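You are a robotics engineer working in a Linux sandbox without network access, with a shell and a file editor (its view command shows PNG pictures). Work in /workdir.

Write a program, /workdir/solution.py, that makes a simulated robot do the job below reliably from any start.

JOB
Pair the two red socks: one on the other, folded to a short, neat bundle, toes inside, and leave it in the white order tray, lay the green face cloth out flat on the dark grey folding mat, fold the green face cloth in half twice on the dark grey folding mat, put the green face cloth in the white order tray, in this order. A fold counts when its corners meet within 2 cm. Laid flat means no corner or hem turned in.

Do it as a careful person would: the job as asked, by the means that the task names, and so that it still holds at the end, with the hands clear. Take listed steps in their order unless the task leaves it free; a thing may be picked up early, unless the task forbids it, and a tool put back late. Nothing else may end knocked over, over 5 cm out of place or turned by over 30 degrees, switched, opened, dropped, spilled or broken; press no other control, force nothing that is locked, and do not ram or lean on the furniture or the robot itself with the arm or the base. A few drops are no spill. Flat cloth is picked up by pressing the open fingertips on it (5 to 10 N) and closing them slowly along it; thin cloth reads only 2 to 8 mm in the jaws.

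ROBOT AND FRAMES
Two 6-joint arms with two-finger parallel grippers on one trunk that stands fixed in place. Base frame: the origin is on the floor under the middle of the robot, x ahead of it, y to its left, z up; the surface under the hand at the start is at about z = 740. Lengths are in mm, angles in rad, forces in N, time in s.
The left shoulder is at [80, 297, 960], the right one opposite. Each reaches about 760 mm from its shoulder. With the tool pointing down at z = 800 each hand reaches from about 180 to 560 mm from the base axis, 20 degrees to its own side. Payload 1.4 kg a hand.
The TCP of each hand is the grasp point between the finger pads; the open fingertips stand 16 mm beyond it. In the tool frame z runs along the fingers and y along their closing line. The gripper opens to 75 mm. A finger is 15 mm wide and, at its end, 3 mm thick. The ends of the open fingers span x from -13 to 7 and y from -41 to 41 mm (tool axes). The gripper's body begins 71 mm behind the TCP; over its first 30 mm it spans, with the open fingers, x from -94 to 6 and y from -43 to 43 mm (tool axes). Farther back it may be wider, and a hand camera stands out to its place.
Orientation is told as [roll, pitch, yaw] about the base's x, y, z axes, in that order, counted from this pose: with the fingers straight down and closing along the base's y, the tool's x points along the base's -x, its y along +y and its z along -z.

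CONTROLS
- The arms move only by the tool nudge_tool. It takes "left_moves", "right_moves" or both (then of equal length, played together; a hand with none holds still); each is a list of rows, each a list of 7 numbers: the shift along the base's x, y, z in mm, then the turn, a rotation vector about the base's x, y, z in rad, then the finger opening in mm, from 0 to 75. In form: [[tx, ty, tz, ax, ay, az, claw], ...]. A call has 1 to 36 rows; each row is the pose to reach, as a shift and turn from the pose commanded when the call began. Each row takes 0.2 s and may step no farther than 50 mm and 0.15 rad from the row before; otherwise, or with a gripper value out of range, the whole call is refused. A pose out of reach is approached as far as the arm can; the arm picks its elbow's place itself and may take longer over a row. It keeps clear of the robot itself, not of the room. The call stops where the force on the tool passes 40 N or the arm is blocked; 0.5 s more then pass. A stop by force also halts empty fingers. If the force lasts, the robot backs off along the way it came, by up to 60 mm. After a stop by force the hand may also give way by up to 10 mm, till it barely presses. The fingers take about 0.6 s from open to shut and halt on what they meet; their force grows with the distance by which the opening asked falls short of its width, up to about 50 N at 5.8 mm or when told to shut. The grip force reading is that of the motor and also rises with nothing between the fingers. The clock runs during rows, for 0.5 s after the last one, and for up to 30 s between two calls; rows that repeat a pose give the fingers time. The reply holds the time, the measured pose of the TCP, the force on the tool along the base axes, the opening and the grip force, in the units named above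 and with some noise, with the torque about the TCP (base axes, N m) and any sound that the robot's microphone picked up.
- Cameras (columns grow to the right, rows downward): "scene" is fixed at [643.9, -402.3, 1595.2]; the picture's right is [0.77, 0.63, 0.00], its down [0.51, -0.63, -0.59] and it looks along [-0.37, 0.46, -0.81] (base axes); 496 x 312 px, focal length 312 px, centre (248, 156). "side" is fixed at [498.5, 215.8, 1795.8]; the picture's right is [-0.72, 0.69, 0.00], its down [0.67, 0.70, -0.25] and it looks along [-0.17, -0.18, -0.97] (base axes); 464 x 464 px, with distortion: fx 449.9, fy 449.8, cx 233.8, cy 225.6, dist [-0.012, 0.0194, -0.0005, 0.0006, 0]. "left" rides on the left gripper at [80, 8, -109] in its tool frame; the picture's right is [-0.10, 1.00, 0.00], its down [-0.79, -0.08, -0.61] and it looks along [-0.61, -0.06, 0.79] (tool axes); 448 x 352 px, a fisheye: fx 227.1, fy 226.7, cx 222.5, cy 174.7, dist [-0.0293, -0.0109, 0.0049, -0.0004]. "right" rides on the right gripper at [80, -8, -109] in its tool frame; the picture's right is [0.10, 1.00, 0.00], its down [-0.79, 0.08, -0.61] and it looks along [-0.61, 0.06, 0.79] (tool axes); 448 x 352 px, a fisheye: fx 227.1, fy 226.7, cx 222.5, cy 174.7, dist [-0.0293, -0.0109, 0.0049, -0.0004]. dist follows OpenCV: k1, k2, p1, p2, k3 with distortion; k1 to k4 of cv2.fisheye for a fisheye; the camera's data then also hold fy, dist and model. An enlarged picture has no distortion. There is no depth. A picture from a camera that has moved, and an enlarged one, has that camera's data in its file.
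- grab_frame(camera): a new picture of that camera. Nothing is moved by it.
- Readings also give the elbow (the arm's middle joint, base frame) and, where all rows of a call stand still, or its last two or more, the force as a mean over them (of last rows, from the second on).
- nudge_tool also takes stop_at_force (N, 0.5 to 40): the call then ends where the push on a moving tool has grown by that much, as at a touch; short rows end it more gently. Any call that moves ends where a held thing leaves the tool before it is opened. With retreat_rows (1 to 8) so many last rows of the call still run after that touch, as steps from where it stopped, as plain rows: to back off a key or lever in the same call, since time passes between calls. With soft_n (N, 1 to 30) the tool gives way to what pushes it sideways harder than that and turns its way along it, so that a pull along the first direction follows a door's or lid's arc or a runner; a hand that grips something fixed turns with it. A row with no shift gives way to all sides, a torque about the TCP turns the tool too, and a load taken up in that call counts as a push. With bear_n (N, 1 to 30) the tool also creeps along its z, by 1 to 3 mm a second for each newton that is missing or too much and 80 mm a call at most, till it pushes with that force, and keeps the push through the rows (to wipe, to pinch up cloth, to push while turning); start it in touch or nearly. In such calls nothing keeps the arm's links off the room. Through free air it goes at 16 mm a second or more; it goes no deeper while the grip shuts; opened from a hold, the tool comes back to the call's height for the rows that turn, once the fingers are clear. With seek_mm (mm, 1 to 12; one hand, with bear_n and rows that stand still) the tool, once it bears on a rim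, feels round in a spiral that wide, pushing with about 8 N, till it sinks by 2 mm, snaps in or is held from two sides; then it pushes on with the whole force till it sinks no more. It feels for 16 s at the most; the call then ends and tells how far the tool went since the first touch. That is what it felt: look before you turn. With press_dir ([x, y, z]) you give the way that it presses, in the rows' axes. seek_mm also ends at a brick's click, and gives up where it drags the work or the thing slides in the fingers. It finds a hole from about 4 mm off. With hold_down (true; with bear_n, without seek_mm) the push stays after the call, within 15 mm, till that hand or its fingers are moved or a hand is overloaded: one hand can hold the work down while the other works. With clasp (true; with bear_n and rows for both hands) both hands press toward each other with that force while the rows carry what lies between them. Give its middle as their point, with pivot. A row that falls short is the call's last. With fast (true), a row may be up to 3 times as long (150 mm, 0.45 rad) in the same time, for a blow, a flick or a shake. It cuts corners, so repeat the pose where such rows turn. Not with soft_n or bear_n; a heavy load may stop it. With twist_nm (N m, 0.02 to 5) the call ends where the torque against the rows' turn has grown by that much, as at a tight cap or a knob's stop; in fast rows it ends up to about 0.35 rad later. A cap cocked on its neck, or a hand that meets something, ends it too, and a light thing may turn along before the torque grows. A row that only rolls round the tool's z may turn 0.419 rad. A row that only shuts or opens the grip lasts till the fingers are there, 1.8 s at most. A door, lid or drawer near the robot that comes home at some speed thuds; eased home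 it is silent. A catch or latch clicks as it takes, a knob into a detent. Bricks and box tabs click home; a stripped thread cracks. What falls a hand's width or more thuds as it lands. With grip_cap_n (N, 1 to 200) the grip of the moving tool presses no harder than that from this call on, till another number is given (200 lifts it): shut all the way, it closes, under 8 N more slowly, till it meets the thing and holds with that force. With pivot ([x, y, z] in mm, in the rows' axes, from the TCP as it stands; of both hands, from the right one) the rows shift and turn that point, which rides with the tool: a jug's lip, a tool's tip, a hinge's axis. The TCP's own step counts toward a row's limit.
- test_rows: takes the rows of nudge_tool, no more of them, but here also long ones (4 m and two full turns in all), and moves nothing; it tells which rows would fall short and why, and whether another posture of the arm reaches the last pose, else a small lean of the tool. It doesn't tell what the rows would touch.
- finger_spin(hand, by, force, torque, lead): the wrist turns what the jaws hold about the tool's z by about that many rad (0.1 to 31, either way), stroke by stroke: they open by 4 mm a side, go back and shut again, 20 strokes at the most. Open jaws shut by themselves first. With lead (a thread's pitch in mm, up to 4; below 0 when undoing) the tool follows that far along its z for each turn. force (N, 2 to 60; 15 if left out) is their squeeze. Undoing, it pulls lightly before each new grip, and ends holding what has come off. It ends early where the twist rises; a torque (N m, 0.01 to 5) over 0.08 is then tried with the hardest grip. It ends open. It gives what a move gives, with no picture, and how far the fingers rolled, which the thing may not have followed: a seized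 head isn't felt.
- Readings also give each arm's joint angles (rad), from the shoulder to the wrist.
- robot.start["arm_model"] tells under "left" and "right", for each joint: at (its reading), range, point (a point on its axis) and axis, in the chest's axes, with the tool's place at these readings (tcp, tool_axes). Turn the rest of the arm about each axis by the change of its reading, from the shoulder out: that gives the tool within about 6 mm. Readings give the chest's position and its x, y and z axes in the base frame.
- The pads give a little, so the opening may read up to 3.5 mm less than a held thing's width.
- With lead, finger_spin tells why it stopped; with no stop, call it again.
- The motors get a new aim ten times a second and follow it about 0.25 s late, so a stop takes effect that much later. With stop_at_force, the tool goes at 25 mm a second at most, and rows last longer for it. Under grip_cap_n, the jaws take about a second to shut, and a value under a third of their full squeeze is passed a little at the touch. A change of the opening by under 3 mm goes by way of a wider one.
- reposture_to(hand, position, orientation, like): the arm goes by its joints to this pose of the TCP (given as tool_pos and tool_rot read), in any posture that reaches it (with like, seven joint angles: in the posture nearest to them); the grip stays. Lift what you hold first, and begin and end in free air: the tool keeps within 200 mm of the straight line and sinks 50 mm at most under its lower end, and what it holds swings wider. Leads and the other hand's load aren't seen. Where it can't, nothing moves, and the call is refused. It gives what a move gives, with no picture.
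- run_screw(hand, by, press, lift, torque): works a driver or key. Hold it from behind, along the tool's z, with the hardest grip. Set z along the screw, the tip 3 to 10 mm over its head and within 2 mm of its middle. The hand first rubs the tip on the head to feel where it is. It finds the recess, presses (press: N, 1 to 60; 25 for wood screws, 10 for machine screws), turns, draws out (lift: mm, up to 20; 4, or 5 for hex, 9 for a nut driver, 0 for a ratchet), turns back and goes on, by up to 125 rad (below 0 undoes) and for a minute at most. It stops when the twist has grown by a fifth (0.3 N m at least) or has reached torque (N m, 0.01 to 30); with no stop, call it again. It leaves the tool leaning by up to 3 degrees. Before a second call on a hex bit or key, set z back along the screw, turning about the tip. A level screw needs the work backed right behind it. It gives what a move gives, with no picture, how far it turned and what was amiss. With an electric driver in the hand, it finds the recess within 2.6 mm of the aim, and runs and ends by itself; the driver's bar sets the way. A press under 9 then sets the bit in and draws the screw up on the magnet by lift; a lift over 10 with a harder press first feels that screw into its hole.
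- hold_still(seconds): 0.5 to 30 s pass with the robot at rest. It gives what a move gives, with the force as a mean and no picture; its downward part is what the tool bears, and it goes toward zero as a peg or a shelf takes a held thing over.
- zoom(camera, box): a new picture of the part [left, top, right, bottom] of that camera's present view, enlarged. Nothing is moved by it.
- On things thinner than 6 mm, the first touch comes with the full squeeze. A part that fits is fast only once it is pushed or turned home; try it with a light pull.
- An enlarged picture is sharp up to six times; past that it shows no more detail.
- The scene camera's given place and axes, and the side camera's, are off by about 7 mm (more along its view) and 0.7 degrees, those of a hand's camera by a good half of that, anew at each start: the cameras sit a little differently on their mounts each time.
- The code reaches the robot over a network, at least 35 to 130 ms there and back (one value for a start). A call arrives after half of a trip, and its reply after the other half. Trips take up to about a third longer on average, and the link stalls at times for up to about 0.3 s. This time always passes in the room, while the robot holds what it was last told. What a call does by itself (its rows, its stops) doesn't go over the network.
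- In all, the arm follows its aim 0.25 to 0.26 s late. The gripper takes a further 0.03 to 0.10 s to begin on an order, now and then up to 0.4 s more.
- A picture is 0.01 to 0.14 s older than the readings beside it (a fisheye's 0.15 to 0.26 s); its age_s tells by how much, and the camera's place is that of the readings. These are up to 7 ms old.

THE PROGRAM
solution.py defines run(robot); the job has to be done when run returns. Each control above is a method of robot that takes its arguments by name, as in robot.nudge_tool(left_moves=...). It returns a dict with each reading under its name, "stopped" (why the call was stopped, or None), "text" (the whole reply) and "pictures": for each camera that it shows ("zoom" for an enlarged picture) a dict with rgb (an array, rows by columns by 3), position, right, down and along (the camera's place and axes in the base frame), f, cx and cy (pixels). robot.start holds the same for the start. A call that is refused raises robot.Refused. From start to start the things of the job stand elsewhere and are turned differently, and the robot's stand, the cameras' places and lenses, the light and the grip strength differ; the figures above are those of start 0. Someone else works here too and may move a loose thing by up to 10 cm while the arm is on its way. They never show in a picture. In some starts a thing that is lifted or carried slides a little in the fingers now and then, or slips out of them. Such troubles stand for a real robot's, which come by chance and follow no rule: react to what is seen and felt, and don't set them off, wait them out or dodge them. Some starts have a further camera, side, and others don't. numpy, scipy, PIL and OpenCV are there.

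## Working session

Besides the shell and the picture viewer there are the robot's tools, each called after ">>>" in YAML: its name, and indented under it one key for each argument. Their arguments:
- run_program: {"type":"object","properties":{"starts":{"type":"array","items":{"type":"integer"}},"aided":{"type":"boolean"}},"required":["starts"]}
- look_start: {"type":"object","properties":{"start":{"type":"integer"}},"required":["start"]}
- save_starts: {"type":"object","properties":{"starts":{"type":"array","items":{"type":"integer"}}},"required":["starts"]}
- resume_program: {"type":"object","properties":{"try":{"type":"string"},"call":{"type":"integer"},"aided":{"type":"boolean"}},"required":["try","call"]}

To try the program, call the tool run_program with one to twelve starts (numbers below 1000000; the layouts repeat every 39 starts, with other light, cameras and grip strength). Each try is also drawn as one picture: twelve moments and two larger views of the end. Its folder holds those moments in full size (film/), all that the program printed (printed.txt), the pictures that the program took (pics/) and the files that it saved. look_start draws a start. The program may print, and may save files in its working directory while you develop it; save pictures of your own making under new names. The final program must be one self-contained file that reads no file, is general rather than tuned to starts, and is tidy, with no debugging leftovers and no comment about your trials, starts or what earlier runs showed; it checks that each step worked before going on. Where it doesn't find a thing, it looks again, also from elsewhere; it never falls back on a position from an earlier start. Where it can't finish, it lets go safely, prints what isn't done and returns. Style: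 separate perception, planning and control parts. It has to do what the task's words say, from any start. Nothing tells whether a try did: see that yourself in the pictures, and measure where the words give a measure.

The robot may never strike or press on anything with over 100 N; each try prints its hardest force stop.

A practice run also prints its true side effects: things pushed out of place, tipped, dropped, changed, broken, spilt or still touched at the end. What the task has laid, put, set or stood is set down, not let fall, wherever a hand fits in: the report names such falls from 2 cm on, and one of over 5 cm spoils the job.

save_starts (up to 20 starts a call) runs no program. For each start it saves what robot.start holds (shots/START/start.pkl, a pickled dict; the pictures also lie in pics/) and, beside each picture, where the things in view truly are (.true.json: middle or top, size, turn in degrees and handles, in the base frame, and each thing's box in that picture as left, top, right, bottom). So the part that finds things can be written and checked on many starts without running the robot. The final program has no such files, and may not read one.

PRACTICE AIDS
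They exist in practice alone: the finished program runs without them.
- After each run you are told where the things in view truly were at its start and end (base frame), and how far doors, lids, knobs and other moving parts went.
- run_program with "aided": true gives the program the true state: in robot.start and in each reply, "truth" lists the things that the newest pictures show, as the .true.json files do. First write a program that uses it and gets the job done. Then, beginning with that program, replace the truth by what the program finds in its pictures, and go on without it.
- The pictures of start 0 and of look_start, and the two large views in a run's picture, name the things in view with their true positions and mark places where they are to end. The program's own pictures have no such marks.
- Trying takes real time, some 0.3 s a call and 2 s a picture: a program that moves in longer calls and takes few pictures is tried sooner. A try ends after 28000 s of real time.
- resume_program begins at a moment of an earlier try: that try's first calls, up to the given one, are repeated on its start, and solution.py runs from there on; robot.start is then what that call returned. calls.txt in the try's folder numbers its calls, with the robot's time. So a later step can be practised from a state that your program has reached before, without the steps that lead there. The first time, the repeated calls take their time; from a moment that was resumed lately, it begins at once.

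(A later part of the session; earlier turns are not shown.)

```bash
cd /workdir; cat src/p4_plan.py
```

```text
# ======================================================================================
# Planning: where the hands can go
# ======================================================================================

YAWS = np.radians(np.arange(-180, 180, 5.0))
LEANS = np.arange(-0.49, 0.71, 0.07)

WORK_AREA = Grid((220, -380), (620, 450), 20.0)
CAMERA = np.array([80.0, 0.0, -109.0])      # in the tool frame
CLEAR_VIEW = 0.235                          # the middle of what a hand's camera sees past the fingers, off their line

Grip = namedtuple("Grip", "p yaw lean tilt")    # a pose of the fingertips
Wish = namedtuple("Wish", "p yaws tilt span")   # a point for one finger, a cost for each yaw, the way to the other finger
Plan = namedtuple("Plan", "cost first last")    # each hand's Grip for taking and for setting down
NO_PLAN = Plan(np.inf, None, None)


class Chance:
    """Choices among plans for untidy fabric. They shun the last grips, and stray the longer nothing has changed."""

    def __init__(self):
        self.source, self.last, self.stuck = np.random.default_rng(0), None, 0
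        self.let_go = []        # the points of the fabric that were held last

    def note(self, sight):
        last, self.last = self.last, sight
        same = last and abs(sight.area / last.area - 1) < 0.03 and length(sight.centre - last.centre) < 20
        self.stuck = min(self.stuck + 1, 4) if same else 0

    def repeats(self, point):
        return any(length(point - held) < 55 for held in self.let_go)

    def doubt(self, size):
        return self.source.normal(0, size * (1 + 3 * self.stuck))

    def ways(self, count):
        return direction(2 * np.pi * (self.source.random() + np.arange(count) / count))


def cheapest(plans):
    return min(plans, key=lambda plan: plan.cost, default=NO_PLAN)


def tip_pose(grip):
    return Pose(np.asarray(grip.p, float), turn(grip.tilt) @ tool_axes(grip.yaw, grip.lean))


def tilted(way, angle):
    """The turn that tips the top of a hand toward the way."""
    return level(left_of(way)) * angle


def skews(way):
    """For each yaw, the angle from the way to the closing line."""
    return wrap(YAWS + np.pi / 2 - heading(way), np.pi)


def closing_along(way, weight, most=np.pi):
    """A cost for each yaw that favours a closing line along the way."""
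    return np.where(np.abs(skews(way)) < most, weight * skews(way) ** 2, np.inf)


class Space:
    """Finds poses that the arms reach, clear of the robot, of each other, of the bench and of the tray."""

    def __init__(self, chains):
        self.chains = chains
        self.tray = None
        self.caution = 8.0      # the least room between a finger and the tray

    def _off_robot(self, balls):
        """Distance from the beam that carries the arms and from the shoulders on it."""
        x, y, z = np.moveaxis(balls[..., :10, :], -1, 0)
        beam = length(np.maximum(np.stack([x - 168, np.abs(y) - 470, z - 935], -1), 0))
        shoulder = length(np.stack([x - 60, np.abs(y) - 300, z - 960], -1)) - 80
        return (np.minimum(beam, shoulder) - Kinematics.RADII[:10]).min(-1)

    def _off_bench(self, balls):
        balls, radii = balls[..., 1:9, :], Kinematics.RADII[1:9]
        floor = MAT_Z + TRAY_HEIGHT * (self.tray.margin(balls) > -radii - 10)
        return (balls[..., 2] - radii - floor).min(-1)

    def _off_tray(self, tip, span):
        """Distance of the open fingers' lower parts from the tray's wall."""
        outer = np.sign(tip.R[..., :2, 1] @ span)[..., None, None]
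        below_rim = MAT_Z + TRAY_HEIGHT + 3 - tip.p[2]
        sides = np.array([[x, y, -up] for up in (0, below_rim) for x in (-10 - up / 4, 10) for y in (-4, length(span) + 4)])
        sides = np.where([False, True, False], outer * sides, sides)
        inside = self.tray.margin(tip.p + sides @ np.swapaxes(tip.R, -1, -2))
        return np.maximum(inside.min(-1) - TRAY_WALL, -inside.max(-1))

    def eased(self, hand, tool):
        """The pose itself or, where the arm cannot take it, one close by."""
        chain = self.chains[hand]
        inward = unit((chain.base - tool.p) * [1, 1, 0])
        roll = chain.solve(tool)[2]
        tool = Pose(tool.p, tool.R @ turn(UP * (np.clip(roll, 0.1 - chain.most_roll, chain.most_roll - 0.1) - roll)))
        tilts = turn(np.multiply.outer(sorted(np.arange(-25, 65) * 0.02, key=abs), np.cross(UP, inward))) @ tool.R
        points = tool.p + (tool.R - tilts) @ TIP
        for pull in range(0, 200, 5):
            _, slack, roll = chain.solve(Pose(points + pull * inward, tilts), as_read=True)
            fits = (slack > 0.07) & (np.abs(roll) < chain.most_roll - 0.02)
            if fits.any():
                tool = Pose(points[fits.argmax()] + pull * inward, tilts[fits.argmax()])
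                break
        for _ in range(20):
            lack = -self._off_robot(chain.balls(tool))
            if lack < 1:
                break
            tool = Pose(tool.p + [lack, 0, 0], tool.R)
        return tool

    def relaxed(self, hand, tip):
        """The pose's point, or one nearer to the shoulder where the arm is bent enough for its readings to be true."""
        chain = self.chains[hand]
        points = tip.p + np.outer(np.arange(0, 41, 5), unit((chain.base - tip.p) * [1, 1, 0]))
        return points[np.minimum(chain.solve(tool_at(Pose(points, tip.R)))[1], 0.28).argmax()]

    def costs(self, hand, wish):
        """The cost of meeting the wish, for each yaw and lean; infinite where it cannot be done."""
        chain, (point, R) = self.chains[hand], tip_pose(Grip(wish.p, *np.meshgrid(YAWS, LEANS, indexing="ij"), wish.tilt))
        tool = tool_at(Pose(point, R))
        outward = unit((tool.p - chain.base) * [1, 1, 0])
        strays = (25 * UP, -8 * UP, level(wish.span) / 2 + 6 * outward - 14 * UP)
        slack = np.min([chain.solve(Pose(tool.p + stray, R))[1] for stray in strays], axis=0)
        slack = np.minimum(slack, chain.most_roll - 0.15 - np.abs(chain.solve(tool)[2]))
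        balls = chain.balls(tool)
        room = np.min([self._off_robot(balls), self._off_robot(balls + level(wish.span) / 2), self._off_bench(balls) - 14,
                       self._off_tray(Pose(point, R), wish.span) - self.caution], axis=0)
        cost = (LEANS - 0.1) ** 2 + 0.3 * np.exp(-np.maximum(slack, 0) / 0.12) + 0.3 * np.exp(-np.maximum(room, 0) / 12)
        return np.where((slack > 0.1) & (room > 0), cost + wish.yaws[:, None], np.inf)

    def hold(self, wishes):
        """The best Grips that meet each hand's wish, and their cost."""
        options = {}
        for hand, wish in wishes.items():
            cost = self.costs(hand, wish)
            best = np.argsort(cost, axis=None)[:120 if len(wishes) > 1 else 1]
            yaws, leans = np.unravel_index(best, cost.shape)
            options[hand] = (cost[yaws, leans], Grip(wish.p, YAWS[yaws], LEANS[leans], wish.tilt))
        total = next(iter(options.values()))[0]
        if len(wishes) > 1:
            left, right = (self.chains[hand].balls(tool_at(tip_pose(options[hand][1]))) for hand in wishes)
            apart = np.array([(length(one[:, None, None] - right) - Kinematics.RADII[:, None, None]
                               - Kinematics.RADII).min((0, 2)) for one in left])
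            total = np.add.outer(*(cost for cost, _ in options.values()))
            total = np.where(apart > 0, total + 0.6 * np.exp(-np.maximum(apart, 0) / 15), np.inf)
        chosen = np.unravel_index(total.argmin(), total.shape)
        return {hand: grip._replace(yaw=grip.yaw[k], lean=grip.lean[k])
                for (hand, (_, grip)), k in zip(options.items(), chosen)}, total.min()

    def carry(self, picks, places, ends, stiffness=3.0):
        """A Plan for taking something as the picks wish and setting it down as the places do.

        For each hand and each yaw of taking, ends holds the yaw of setting down that wrings the thing least.
        """
        wrung = {hand: stiffness * (YAWS - end[:, None]) ** 2 for hand, end in ends.items()}
        later = {hand: (self.costs(hand, wish).min(1) + wrung[hand]).min(1) for hand, wish in places.items()}
        first, cost = self.hold({hand: wish._replace(yaws=wish.yaws + later[hand]) for hand, wish in picks.items()})
        if np.isinf(cost):
            return NO_PLAN
        last, more = self.hold({hand: wish._replace(yaws=wish.yaws + wrung[hand][YAWS == first[hand].yaw][0])
                                for hand, wish in places.items()})
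        return Plan(cost + more, first, last)

    def parking(self, hand, lens):
        """The pose of an idle hand: beside the work or, where it would hide that from the camera, high above it."""
        beside = Pose(np.array([260, 500 * SIDE[hand], 940]), tool_axes(0.0))
        rays = unit(at_height(WORK_AREA.xy, MAT_Z) - lens)[..., None, :]
        hidden = (length(np.cross(rays, self.chains[hand].balls(tool_at(beside)) - lens)) < Kinematics.RADII).any(-1)
        return beside if hidden.mean() < 0.03 else Pose(np.array([330, 400 * SIDE[hand], 1230]), tool_axes(0.0, 1.3))

    def lookout(self, outline):
        """The hand, and the pose of its fingertips, whose camera shows the outline best from above."""
        yaws, tilts = np.meshgrid(YAWS, np.arange(0, 0.9, 0.05))
        middle = at_height(Rect.around(outline).centre, MAT_Z)
        distance = np.maximum(260, 2.9 * (np.abs(direction(yaws) @ (outline - middle[:2]).T).max(-1) + 22))
        lens = CAMERA + np.multiply.outer(distance, [-np.sin(CLEAR_VIEW), 0, np.cos(CLEAR_VIEW)])
        hand = HANDS[int(middle[1] < 0)]
        chain = self.chains[hand]
        R = turn(np.multiply.outer(tilts, np.cross(unit((middle - chain.base) * [1, 1, 0]), UP)))
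        R = R @ tool_axes(yaws, -CLEAR_VIEW)
        tool = Pose(middle - (R @ lens[..., None])[..., 0], R)
        _, slack, roll = chain.solve(tool)
        fits = (slack > 0.12) & (np.abs(roll) < chain.most_roll - 0.25) & (self._off_robot(chain.balls(tool)) > 20)
        cost = tilts + distance / 500 + 0.03 * np.abs(yaws) + 10 * ~fits
        k = np.unravel_index(cost.argmin(), cost.shape)
        return hand, Pose(tool.p[k] + R[k] @ TIP, R[k])


# ======================================================================================
# Planning: taking fabric by an edge
# ======================================================================================

# A point on a fabric's edge, the way that leads off the fabric there, and the share of its tilt that a hand takes it with.
Edge = namedtuple("Edge", "p out tilt", defaults=(1.0,))

# One finger stands depth inside the edge and the other margin outside it, the hand tipped outward by tilt and
# turned by skew at most; closing, they move inward by lead. With all the layers in them, the jaws read at least thick.
# The edge is carried over an arch that is sag lower than the fabric allows, and let go at height, tipped by back.
Style = namedtuple("Style", "depth margin tilt sag height back thick lead skew", defaults=(THINNEST, 8.0, 0.6))
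LAYING = Style(24, 9, 0.08, 0, 755, 0.4)
TOP_LAYER = Style(66, -32, 0.05, 0, 758, 0.4, lead=0)
FIRST_FOLD = Style(24, 9, 0.1, 12, 756, 0.3, skew=0.2)
SECOND_FOLD = Style(24, 12, 0.15, 20, 762, 0.55, 2.9)
PACKET = Style(37, 10, 0.25, 0, 760, 0.45, 4.2, 3)
SOCK = Style(20, 9, 0.1, 0, 760, 0.3)
TOE_FOLD = Style(30, 12, 0.15, 8, 768, 0.3, 2.4)
CUFF_FOLD = Style(32, 12, 0.15, 4, 780, 0.4, 2.4)
BUNDLE = Style(47, 13, 0.16, 0, 764, 0.3, 4.9)

EdgePlan = namedtuple("EdgePlan", "cost first last style edges goals")


def dearer(plan, by):
    return plan._replace(cost=plan.cost + by)


def plan_edges(space, style, edges, goals, twist=None, stiffness=3.0):
    """How each hand takes its edge and brings it to its goal, where it is tipped less if it must be.

    The fabric is turned by twist on the way or, with no twist given, folded over, which mirrors the grip.
    """
    if twist is None:
        ends = {hand: YAWS + wrap(heading(goals[hand].out) - heading(edge.out), np.pi) - 2 * skews(edge.out)
                for hand, edge in edges.items()}
    else:
        ends = dict.fromkeys(edges, YAWS + twist)
    picks = {hand: Wish(at_height(p - style.depth * out, MAT_Z), closing_along(out, 2.0, style.skew),
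                        tilted(out, share * style.tilt), (style.depth + style.margin) * out)
             for hand, (p, out, share) in edges.items()}
    best = NO_PLAN
    for less in (0, 0.5, 1):
        if best.cost > 2 * less:
            back = (1 - less) * style.back
            places = {hand: Wish(at_height(p - style.depth * out, style.height), closing_along(out, 0.5),
                                 tilted(out, back), 22 * out) for hand, (p, out, _) in goals.items()}
            plan = EdgePlan(*space.carry(picks, places, ends, stiffness), style._replace(back=back), edges, goals)
            best = cheapest([best, dearer(plan, 2 * less)])
    return best


def plan_one_hand(space, style, edge, goal, twist=None, stiffness=3.0):
    """The best way for either hand to bring the edge to the goal."""
    return cheapest(plan_edges(space, style, {hand: edge}, {hand: goal}, twist, stiffness) for hand in HANDS)


def plan_stripping(space, mat):
    """Grips for both hands close beside each other on the mat, and what they cost."""
    middle = np.array([np.clip(400, mat.x - 100, mat.x + 100), mat.y - 30])
    return space.hold({hand: Wish(at_height(middle + [0, 60 * side], MAT_Z), closing_along(np.array([1.0, 0]), 0.1),
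                                  tilted(np.array([0, side]), 0.3), np.zeros(2)) for hand, side in SIDE.items()})


def arch(first, last, top, count=8):
    """Poses along a pointed arch from one grip to another."""
    poses = []
    for angle in np.linspace(0, np.pi, count + 1)[1:]:
        share = (1 - np.cos(angle)) / 2
        rise = top * (np.sin(angle) + 1 - abs(np.cos(angle))) / 2
        p, *attitude = (a + share * (b - a) for a, b in zip(first, last))
        poses.append(tip_pose(Grip(p + rise * UP, *attitude)))
    return poses


# ======================================================================================
# Planning: the socks
# ======================================================================================

def toe_edge(sock, angle=0.0):
    """The edge at the toe, or so far round the toe's curve toward the sole."""
    ahead = -sock.at(0)[1]
    out = turned(ahead, angle * np.sign(left_of(ahead) @ sock.bulge))
    return Edge(sock.toe + (out - ahead) * sock.width / 2, out)


def cuff_edge(sock, sideways=False):
    """The edge at the cuff's end, or close to it on the side away from the heel."""
    way = sock.at(sock.size)[1]
    out = -left_of(way) * np.sign(left_of(way) @ sock.bulge)
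    return Edge(sock.cuff - 24 * way + out * sock.width / 2, out) if sideways else Edge(sock.cuff, way)


def plan_stack(space, socks):
    """Both hands take one sock at its ends and lay it on the other. Returns the plan and the lower sock."""
    best = (NO_PLAN, None)
    for angle, sideways, (upper, lower) in product((0, 0.35, 0.7, -0.7, -1.57), (False, True), permutations(socks)):
        twist = wrap(heading(lower.cuff - lower.toe) - heading(upper.cuff - upper.toe))
        hands = HANDS if lower.toe[1] > lower.cuff[1] else HANDS[::-1]
        edges, goals = ({hand: (toe_edge(sock, angle), cuff_edge(sock, sideways))[hands.index(hand)] for hand in HANDS}
                        for sock in (upper, lower))
        awkward = 2 * abs(angle) + sideways + abs(lower.heel[0] - 450) / 60
        awkward += max(0, space.tray.margin(lower.points).max() + 35) / 10
        if awkward < best[0].cost and upper.face == lower.face and abs(twist) < 1.6 and goals["left"].p[1] - goals["right"].p[1] > 100:
            plan = dearer(plan_edges(space, SOCK, edges, goals, twist), awkward)
            best = (plan, lower) if plan.cost < best[0].cost else best
    return best


def plan_toe_fold(space, pair):
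    """The toes are laid just past the heels."""
    crease, onward = (pair.at(pair.size - share * SOCK_LENGTH)[0] for share in (0.68, 0.36))
    way = unit(onward - crease)
    return plan_one_hand(space, TOE_FOLD, toe_edge(pair), Edge(crease + (length(pair.toe - crease) - 10) * way, way))


def plan_cuff_fold(space, pair):
    """The cuffs are laid over the toes, right up to the first fold."""
    way = unit(pair.toe - pair.at(0.45 * pair.size)[0])
    return cheapest(dearer(plan_one_hand(space, style, cuff_edge(pair), Edge(pair.toe + 13 * way, way)), cramped)
                    for cramped, style in ((0, CUFF_FOLD), (0.4, CUFF_FOLD._replace(margin=6, tilt=0.03))))


def plan_spread(space, sight, sock, others, mat, chance):
    """One hand takes a sock by an end, or else by any edge, and lays it out across a free part of the mat.

    A sock that lies flat is turned over if its heel would face the robot.
    """
    flip = np.pi * (is_flat_sock(sight, sock) and sock.face < 0)
    options = [(toe_edge(sock), -1, 0.2), (cuff_edge(sock), 1, 0)]
    options += [(Edge(sight.rim(way), way), 1, 3) for way in chance.ways(2)]
    plans = []
    for edge, side, doubt in options:
        doubt += chance.doubt(0.3) + 0.7 * chance.repeats(edge.p)
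        for x in np.linspace(max(mat.x - 100, 340), min(mat.x + 130, 540), 5):
            cuff, heel, toe = np.array([x, mat.y]) + [(0, 105), (5, -50), (-75, -170)]
            lane = np.vstack([np.linspace(cuff, heel, 5), np.linspace(heel, toe, 5)])
            crowded = max(0, 75 - cKDTree(others).query(lane)[0].min()) if len(others) else 0
            goal = Edge(cuff, np.array([0, 1.0])) if side > 0 else Edge(toe, unit(toe - cuff))
            twist = wrap(heading(goal.out) - heading(edge.out) + flip)
            plan = plan_one_hand(space, SOCK, edge, goal, twist)
            plans.append(dearer(plan, doubt + crowded / 8 + 0.2 * abs(twist) + abs(x - 460) / 300))
    return cheapest(plans)


def plan_bundle(space, bundle, side):
    """A hand takes all layers of the bundle on the given side and lays it as far back in the tray as it reaches."""
    tray, best = space.tray, NO_PLAN
    for back, angle in product(range(95, -61, -15), (0, 0.6, -0.6)):
        out, awkward = turned(side, angle), (95 - back) / 30 + 3 * abs(angle)
        edge = Edge(bundle.rim(out), out)
        for way in (-tray.axes[0], -tray.axes[1], tray.axes[1]):
            if awkward < best.cost:
                goal = Edge(tray.centre + back * tray.axes[0] + length(edge.p - bundle.centre) * way, way)
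                plan = plan_edges(space, BUNDLE, {"left": edge}, {"left": goal}, wrap(heading(way) - heading(out)))
                best = cheapest([best, dearer(plan, awkward + 0.2 * (1 - way @ out))])
    return best


# ======================================================================================
# Planning: the face cloth
# ======================================================================================

# The inner layer of the second fold takes the shorter way round, and so comes out longer than the outer one.
# The first fold makes up for that: it lays the upper hem this far toward the right side, which stays where it is.
INNER_LEAD = 5.0

# The stiff spine draws the second fold's edge back, so it is set down this far beyond its goal and toward the hems.
SPRING_BACK = np.array([6.0, 2.0])


def hem_at(corner, out):
    """The point close to a corner on that one of its two hems which faces most the given way."""
    normal, along = max(permutations([turned(-corner.inward, sign * np.pi / 4) for sign in (-1, 1)]),
                        key=lambda hems: hems[0] @ out)
    return Edge(corner.p - 16 * along, normal)


def plan_draw(space, heap, goal, leading, chance):
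    """One hand takes the heap by a corner, best by one that lies the leading way, or else by any edge."""
    options = [(2.5 + chance.doubt(0.3), Edge(heap.rim(way), way)) for way in chance.ways(6)]
    for corner, sign in product(find_corners(heap.outline), (-1, 1)):
        cost = chance.doubt(0.1) + 1.5 * chance.repeats(corner.p)
        cost -= 0.3 * corner.score + (corner.p - heap.centre) @ leading / 28000
        options.append((cost, hem_at(corner, sign * left_of(corner.inward))))
    best = NO_PLAN
    for cost, edge in sorted(options, key=lambda option: option[0]):
        if cost < best.cost:
            plan = plan_one_hand(space, LAYING, edge, goal, wrap(heading(goal.out) - heading(edge.out)), 0.1)
            best = cheapest([best, plan._replace(cost=cost + 0.5 * plan.cost)])
    return best


def plan_drag(space, heap, place, chance):
    """The heap is drawn across the middle of its place."""
    way = unit(place.centre - heap.centre)
    return plan_draw(space, heap, Edge(place.centre + 115 * way, way), place.centre - heap.centre, chance)


def near_side(place):
    return Edge(place.centre - 150 * place.axes[0], -place.axes[0])


def plan_shake_out(space, heap, place, chance):
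    """The heap is hung up, so that it falls open, and laid down toward the robot."""
    return plan_draw(space, heap, near_side(place), np.zeros(2), chance)


def plan_unfold(space, corners, place):
    """One hand pinches the top layer of the folded cloth by its loose corner, so that it falls open when hung up."""
    edge, goal = Edge(corners[0], unit(unit(corners[0] - corners[1::2]).sum(0))), near_side(place)
    return plan_one_hand(space, TOP_LAYER, edge, goal, wrap(heading(goal.out) - heading(edge.out)), 0.1)


def plan_lift(space, heap, place, chance):
    """Two grips, best at neighbouring corners, by which the cloth is hung up and laid on its place."""
    pairs = []
    for left, right in permutations(find_corners(heap.outline), 2):
        line = left.p - right.p
        span, aside = length(line) / CLOTH_SIDE, (heap.outline - left.p) @ left_of(unit(line))
        if 0.63 < span < 1.08 and line[1] > 60:
            cost = min(aside.max(), -aside.min()) / 60 - left.score - right.score - 0.7 * span
            cost += 0.2 * (np.pi / 2 - heading(line)) ** 2 + max(0, 130 - line[1]) / 60 + chance.doubt(0.07)
            cost += 1.2 * (chance.repeats(left.p) and chance.repeats(right.p))
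            pairs.append((cost, left, right, -left_of(unit(line)) * np.sign(aside.max() + aside.min())))
    goals = {hand: Edge(place.centre + [-CLOTH_SIDE / 2 - 4, 123 * SIDE[hand]] @ place.axes, -place.axes[0])
             for hand in HANDS}
    best = NO_PLAN
    for cost, left, right, out in sorted(pairs, key=lambda pair: pair[0])[:8]:
        if cost < best.cost:
            plan = plan_edges(space, LAYING, {"left": hem_at(left, out), "right": hem_at(right, out)}, goals,
                              np.pi / 2 - heading(left.p - right.p), 0.4)
            best = cheapest([best, plan._replace(cost=cost + 0.3 * plan.cost)])
    return best


def plan_second_fold(space, corners):
    """One hand lays the left short side on the right one, so that the crease, the spine, faces the tray."""
    taken, other = corners[2:].mean(0), corners[:2].mean(0)
    out = unit(taken - other)
    return plan_one_hand(space, SECOND_FOLD, Edge(taken, out), Edge(other + SPRING_BACK @ [-out, left_of(out)], -out))


def corner_edge(corner, out, aside, angle):
    """The edge close to a corner on the hem that faces out; with an angle, it is taken across the corner."""
    return Edge(corner - (16 - 20 * angle) * aside, np.cos(angle) * out + np.sin(angle) * aside)


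def plan_first_fold(space, corners):
    """Both hands lay the far hem on the near one. They take it as squarely as they can reach it."""
    near_right, far_right, far_left, near_left = corners
    out = unit(far_left + far_right - near_left - near_right)
    edges, goals, extra = {}, {}, 0
    for hand, far, near in (("left", far_left, near_left), ("right", far_right, near_right)):
        best, aside = (np.inf, 0, None, None), SIDE[hand] * left_of(out)
        for awkward, angle, tilt, inset in ((0, 0, 1, 0), (0.06, 0.2, 1, 0), (0.18, 0.35, 1, 0), (0.45, 0.5, 1, 0),
                                            (0.6, 0.35, 0.4, 0), (0.9, 0.5, 0.4, 0), (1, 0, 1, 18), (1.3, 0.6, 0, 0)):
            if awkward + 0.1 < best[0]:
                edge = corner_edge(far - inset * aside, out, aside, angle)._replace(tilt=tilt)
                goal = corner_edge(near - inset * aside - INNER_LEAD * left_of(out), -out, aside, angle)
                cost = awkward + plan_edges(space, FIRST_FOLD, {hand: edge}, {hand: goal}).cost
                best = (cost, awkward, edge, goal) if cost < best[0] else best
        if np.isinf(best[0]):
            return NO_PLAN
        extra, edges[hand], goals[hand] = extra + best[1], *best[2:]
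    return dearer(plan_edges(space, FIRST_FOLD, edges, goals), extra)


def plan_folds(space, corners):
    """The plan of the first fold, with the cost of both."""
    half = np.array([corners[0], corners[:2].mean(0), corners[2:].mean(0), corners[3]])
    later = plan_second_fold(space, half).cost
    return dearer(plan_first_fold(space, corners), later) if np.isfinite(later) else NO_PLAN


def cloth_place(space, mat):
    """The square on the mat, clear of the tray, where the cloth is folded most easily, and what that costs."""
    def badness(square):
        rim = np.concatenate([np.linspace(a, b, 12) for a, b in zip(square.corners, np.roll(square.corners, 1, 0))])
        return (max(0, 4 - mat.margin(rim).min()) / 8 + max(0, 36 + space.tray.margin(rim).max()) / 8
                + abs(square.x - 420) / 150 + abs(square.y - mat.y) / 60)

    squares = (Rect(*(mat.centre + shift), mat.yaw, CLOTH_SIDE, CLOTH_SIDE)
               for shift in product(range(-76, 61, 6), range(-96, 25, 8)))
    squares = sorted(squares, key=badness)
    least, best = badness(squares[0]) + 7, (squares[0], np.inf)
    for square in squares[:140]:
        if badness(square) + 0.8 < least:
            cost = plan_folds(space, square._replace(long=CLOTH_SIDE + 8, wide=CLOTH_SIDE + 8).corners).cost
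            if badness(square) + cost < least:
                least, best = badness(square) + cost, (square, cost)
    return best


def plan_packet(space, corners):
    """A hand takes the folded cloth by its spine, toward the loose hems, and draws it across the tray's near end."""
    tray, along = space.tray, unit(corners[2] - corners[3])
    edge = Edge(corners[2:].mean(0) - 22 * along, left_of(along))
    goal = Edge(tray.centre + [84 - tray.long / 2, tray.wide / 2 - 28] @ tray.axes, tray.axes[1])
    return plan_one_hand(space, PACKET, edge, goal, wrap(heading(goal.out) - heading(edge.out)))
```

```bash
cd /workdir; cat src/p5_control.py
```

```text
# ======================================================================================
# Control
# ======================================================================================

STIFFNESS = np.array([70.0, 70.0, 70.0, 30.0, 30.0, 10.0]) * 1000      # of the joints, N mm / rad

Way = namedtuple("Way", "p R gap", defaults=(None, None, None))


def between(a, b, share):
    return Pose(a.p + share * (b.p - a.p), turn(share * turn_vector(b.R @ a.R.T)) @ a.R)


def rows_needed(a, b, step, twist):
    return max(length(b.p - a.p) / step, length(turn_vector(b.R @ a.R.T)) / twist, 0.1)


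class Arm:
    """One arm: its readings, its commanded pose, and both as true poses of the fingertips."""

    def __init__(self, hand, start):
        self.hand = hand
        self.chain = Kinematics(start["arm_model"][hand], np.array(start["chest position"]))
        self.calibration = None
        self.update(start)
        self.command, self.gap, self.sunk = self.read, 75.0, np.zeros(6)

    def update(self, reply):
        rotation = Rotation.from_euler("xyz", reply[self.hand + "_tool_rot"]).as_matrix()
        self.read = Pose(np.array(reply[self.hand + "_tool_pos"]), rotation @ tool_axes(0))
        self.jacobian = self.chain.jacobian(self.read)
        self.opening, self.push = reply[self.hand + "_finger_gap"], reply[self.hand + "_contact_force"][2]

    def _true_tip(self, tool):
        if self.calibration:
            tool = self.calibration.true_tool(self.hand, tool, self.chain.jacobian(tool))
        return Pose(tool.p + tool.R @ TIP, tool.R)

    @property
    def tip(self):
        """Where the fingertips are."""
        return self._true_tip(self.read)

    @property
    def aim(self):
        """Where the fingertips are told to be."""
        return self._true_tip(self.command)

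    def command_for(self, tip):
        command = tool = tool_at(tip)
        for _ in range(2 if self.calibration else 0):
            shift, twist = self.calibration.tool_error(self.hand, self.chain.jacobian(command))
            command = Pose(tool.p - shift, twist.T @ tool.R)
        return command

    def give(self, force):
        """The shift and turn by which the command must lead the tool to push straight down so hard."""
        push = -force * UP
        return self.jacobian @ (self.jacobian.T @ np.r_[push, np.cross(self.read.R @ TIP, push)] / STIFFNESS)


class Body:
    """Moves the hands and takes pictures, all in the calibrated frame."""

    def __init__(self, robot):
        self.robot = robot
        self.arms = {hand: Arm(hand, robot.start) for hand in HANDS}
        self.space = Space({hand: arm.chain for hand, arm in self.arms.items()})
        self.plain = {name: View(picture) for name, picture in robot.start["pictures"].items()}
        self.fixed = sorted(self.plain.keys() - HANDS, key=lambda name: self.plain[name].axes[2, 2])   # steepest first
        self.parks = {hand: self.space.parking(hand, self.plain[self.fixed[0]].position) for hand in HANDS}
        self.calibration = None

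    def use(self, calibration):
        self.calibration = calibration
        for hand, arm in self.arms.items():
            arm.calibration, arm.chain.shift = calibration, calibration.arm_shift(hand)

    def _play(self, rows, **options):
        """Plays rows of (commanded pose, opening) for each hand."""
        for first in range(0, len(next(iter(rows.values()))), 36):
            moves = {}
            for hand in rows:
                start = self.arms[hand].command
                moves[hand + "_moves"] = [np.r_[pose.p - start.p, turn_vector(pose.R @ start.R.T), gap].tolist()
                                          for pose, gap in rows[hand][first:first + 36]]
            try:
                reply = self.robot.nudge_tool(**moves, **options)
            except self.robot.Refused as refusal:
                raise Setback(refusal) from None
            problem = reply["stopped"] or next((key for key in reply if "out of reach" in key), None)
            for hand, arm in self.arms.items():
                arm.update(reply)
                if hand in rows:
                    arm.command, arm.gap = rows[hand][first:first + 36][-1]
                    if problem:
                        arm.command, arm.sunk = arm.read, np.zeros(6)
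            if problem:
                short = "reach" in problem or "blocked" in problem
                raise (Blocked if "force" in problem else OutOfReach if short else Setback)(problem)

    def move(self, ways, speed=220.0, rest=0):
        """Leads each hand through its list of Ways, in step with the other; what a Way omits is kept."""
        rows = {hand: [(self.arms[hand].command, self.arms[hand].gap)] for hand in ways}
        aims = {hand: self.arms[hand].aim for hand in ways}
        legs = list(zip(*ways.values()))
        for leg, leg_speed in zip(legs, np.broadcast_to(speed, len(legs))):
            spans = {}
            for hand, way in zip(ways, leg):
                aims[hand] = Pose(aims[hand].p if way.p is None else np.asarray(way.p, float),
                                  aims[hand].R if way.R is None else way.R)
                start, gap = rows[hand][-1]
                goal = self.space.eased(hand, self.arms[hand].command_for(aims[hand]))
                spans[hand] = (start, goal, gap, gap if way.gap is None else way.gap)
            count = int(np.ceil(max(max(rows_needed(a, b, 0.2 * leg_speed, 0.13), abs(to - gap) / leg_speed * 5)
                                    for a, b, gap, to in spans.values())))
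            for share in np.arange(1, count + 1) / count:
                poses = {hand: self.space.eased(hand, between(a, b, share)) for hand, (a, b, _, _) in spans.items()}
                pieces = int(np.ceil(max(rows_needed(rows[hand][-1][0], poses[hand], 49, 0.147) for hand in ways)))
                for hand, (_, _, gap, to) in spans.items():
                    last = rows[hand][-1][0]
                    rows[hand] += [(between(last, poses[hand], (k + 1) / pieces), gap + share * (to - gap))
                                   for k in range(pieces)]
        self._play({hand: r[1:] + r[-1:] * rest for hand, r in rows.items()})

    def shift(self, shifts, gap=None, **options):
        self.move({hand: [Way(self.arms[hand].aim.p + shift, None, gap)] for hand, shift in shifts.items()}, **options)

    def close_in(self, targets, tries=1):
        """Goes on by what the fingertips still lack of the targets, which makes up for the soft joints."""
        for _ in range(tries):
            self.shift({hand: target - self.arms[hand].tip.p for hand, target in targets.items()}, speed=100)
            if all(length((target - self.arms[hand].tip.p)[:2]) < 3 for hand, target in targets.items()):
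                return

    def press(self, force, hands, gap=None, rows=2, slides=None, **options):
        """Sets the downward push of the soft arms and leads the fingers to the gap."""
        plan = {}
        for hand in hands:
            arm = self.arms[hand]
            give = arm.give(force) - arm.sunk
            arm.sunk = arm.sunk + give
            plan[arm] = (give + np.r_[slides[hand] if slides else (0, 0), 0, 0, 0, 0], arm.gap if gap is None else gap)
            rows = max(rows, int(np.ceil(length(give[:3]) / 20)))
        self._play({arm.hand: [(Pose(arm.command.p + give[:3] * k / rows + UP * ((rows - k) % 2) * 1.5,
                                     turn(give[3:] * k / rows) @ arm.command.R), arm.gap + (to - arm.gap) * k / rows)
                               for k in range(1, rows + 1)] for arm, (give, to) in plan.items()}, **options)

    def wait(self, seconds):
        reply = self.robot.hold_still(seconds=seconds)
        for arm in self.arms.values():
            arm.update(reply)

    def _in_turn(self, ways, points, far_first):
        """Moves hands that work close to each other one after the other."""
        if len(ways) == 1 or points["left"][1] - points["right"][1] > 200:
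            self.move(ways, rest=2)
            return
        for hand in sorted(ways, key=lambda hand: points[hand][0], reverse=far_first):
            self.move({hand: ways[hand]}, rest=2)

    def hover(self, grips, gap, height=75.0):
        """Brings the open hands over their grips."""
        ways = {}
        for hand, grip in grips.items():
            p, tip = self.arms[hand].aim.p, tip_pose(grip)
            ways[hand] = [Way(at_height(p, max(p[2], 850))), Way(at_height(tip.p, 860), tip.R, gap),
                          Way(self.space.relaxed(hand, Pose(tip.p + height * UP, tip.R)), tip.R)]
        self._in_turn(ways, {hand: grip.p for hand, grip in grips.items()}, True)

    def touch(self, grips, force=6.0):
        """Presses the open fingertips on the fabric."""
        ends = {hand: grip.p + UP * (np.abs(tip_pose(grip).R[2, :2]) @ [6, self.arms[hand].gap / 2])
                for hand, grip in grips.items()}
        self.move({hand: [Way(end + 21 * UP, tip_pose(grips[hand]).R)] for hand, end in ends.items()}, rest=1)
        self.close_in(ends)
        if any(self.arms[hand].tip.p[2] > MAT_Z + 30 for hand in grips):
            raise Blocked("the fingers have met something")
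        self.press(force, grips, rows=4)
        too_hard = [hand for hand in grips if self.arms[hand].push > force + 9]
        if too_hard:
            self.shift(dict.fromkeys(too_hard, 3 * UP))

    def pinch(self, slides, force=6.0):
        """Closes the pressed fingertips slowly along the fabric, then firms the grip and eases the push."""
        with suppress(OutOfReach):
            self.press(force, slides, 0, 7, slides, grip_cap_n=200)
        with suppress(OutOfReach):
            self.press(0, slides, grip_cap_n=45)

    def hold(self, hands, thick=THINNEST):
        """Whether all these hands are shut on fabric at least so thick."""
        return all(self.arms[hand].gap == 0 and self.arms[hand].opening > thick for hand in hands)

    def park(self, hands=HANDS):
        """Swings the empty hands up and aside, out of the cameras' way; hands that block each other step apart."""
        for _ in range(5):
            places = {hand: self.arms[hand].aim.p for hand in hands}
            with suppress(Setback):
                self._in_turn({hand: [Way(at_height(p, max(p[2], 850))), Way(*self.parks[hand], 40)]
                               for hand, p in places.items()}, places, False)
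                return
            for hand in hands:
                with suppress(Setback):
                    self.shift({hand: np.array([-15, 45 * SIDE[hand], 30])})

    def let_go(self):
        """Sets down on the mat whatever the hands hold, and parks them."""
        holding = [hand for hand in HANDS if self.hold([hand])]
        if len(holding) < len(HANDS):
            empty = [hand for hand in HANDS if hand not in holding]
            with suppress(Setback):
                self.shift(dict.fromkeys(empty, 2 * UP), gap=40)
            self.park(empty)
        for _ in range(3 if holding else 0):
            with suppress(Setback):
                self.move({hand: self._way_down(hand) for hand in holding}, speed=150, rest=1)
                break
        if holding:
            with suppress(Setback):
                self.shift(dict.fromkeys(holding, 2 * UP), gap=45, speed=100)
            self.park(holding)

    def _way_down(self, hand):
        """The way to the nearest point well on the mat and off the tray; what hangs from the hand trails."""
        mat, p = self.calibration.mat, self.arms[hand].tip.p
        spots = Grid(mat.centre - 130, mat.centre + 130, 10.0).xy.reshape(-1, 2)
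        spots = spots[self.space.tray.margin(spots) < -60]
        spot = spots[length(spots - p[:2] + [0.4 * (p[2] - MAT_Z), 0]).argmin()]
        over = max(p[2], 930) if self.space.tray.margin(p) > -20 else p[2]
        return [Way(at_height(p, over)), Way(at_height((p[:2] + spot) / 2, over)), Way(at_height(spot, min(p[2], MAT_Z + 20)))]

    def _true(self, camera, view):
        if not self.calibration:
            return view
        arm = self.arms.get(camera)
        return self.calibration.true_view(camera, view, *((arm.read, arm.jacobian) if arm else ()))

    def raw_picture(self, camera):
        return View(self.robot.grab_frame(camera=camera)["pictures"][camera])

    def picture(self, camera):
        return self._true(camera, self.raw_picture(camera))

    def raw_close_up(self, camera, points, wide=None):
        """An enlarged picture that holds the points; for a hand's camera, its present wide view is needed."""
        wide = wide or self._true(camera, self.plain[camera])
        pixels, size = wide.pixels(points), np.array(wide.rgb.shape[1::-1])
        low, high = np.clip(pixels.min(0), 0, size - 20), np.clip(pixels.max(0), 20, size)
        box = np.r_[low, np.maximum(high, low + 20)].round().astype(int).tolist()
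        return View(self.robot.zoom(camera=camera, box=box)["pictures"]["zoom"])

    def close_up(self, camera, points, wide=None):
        return self._true(camera, self.raw_close_up(camera, points, wide))
```

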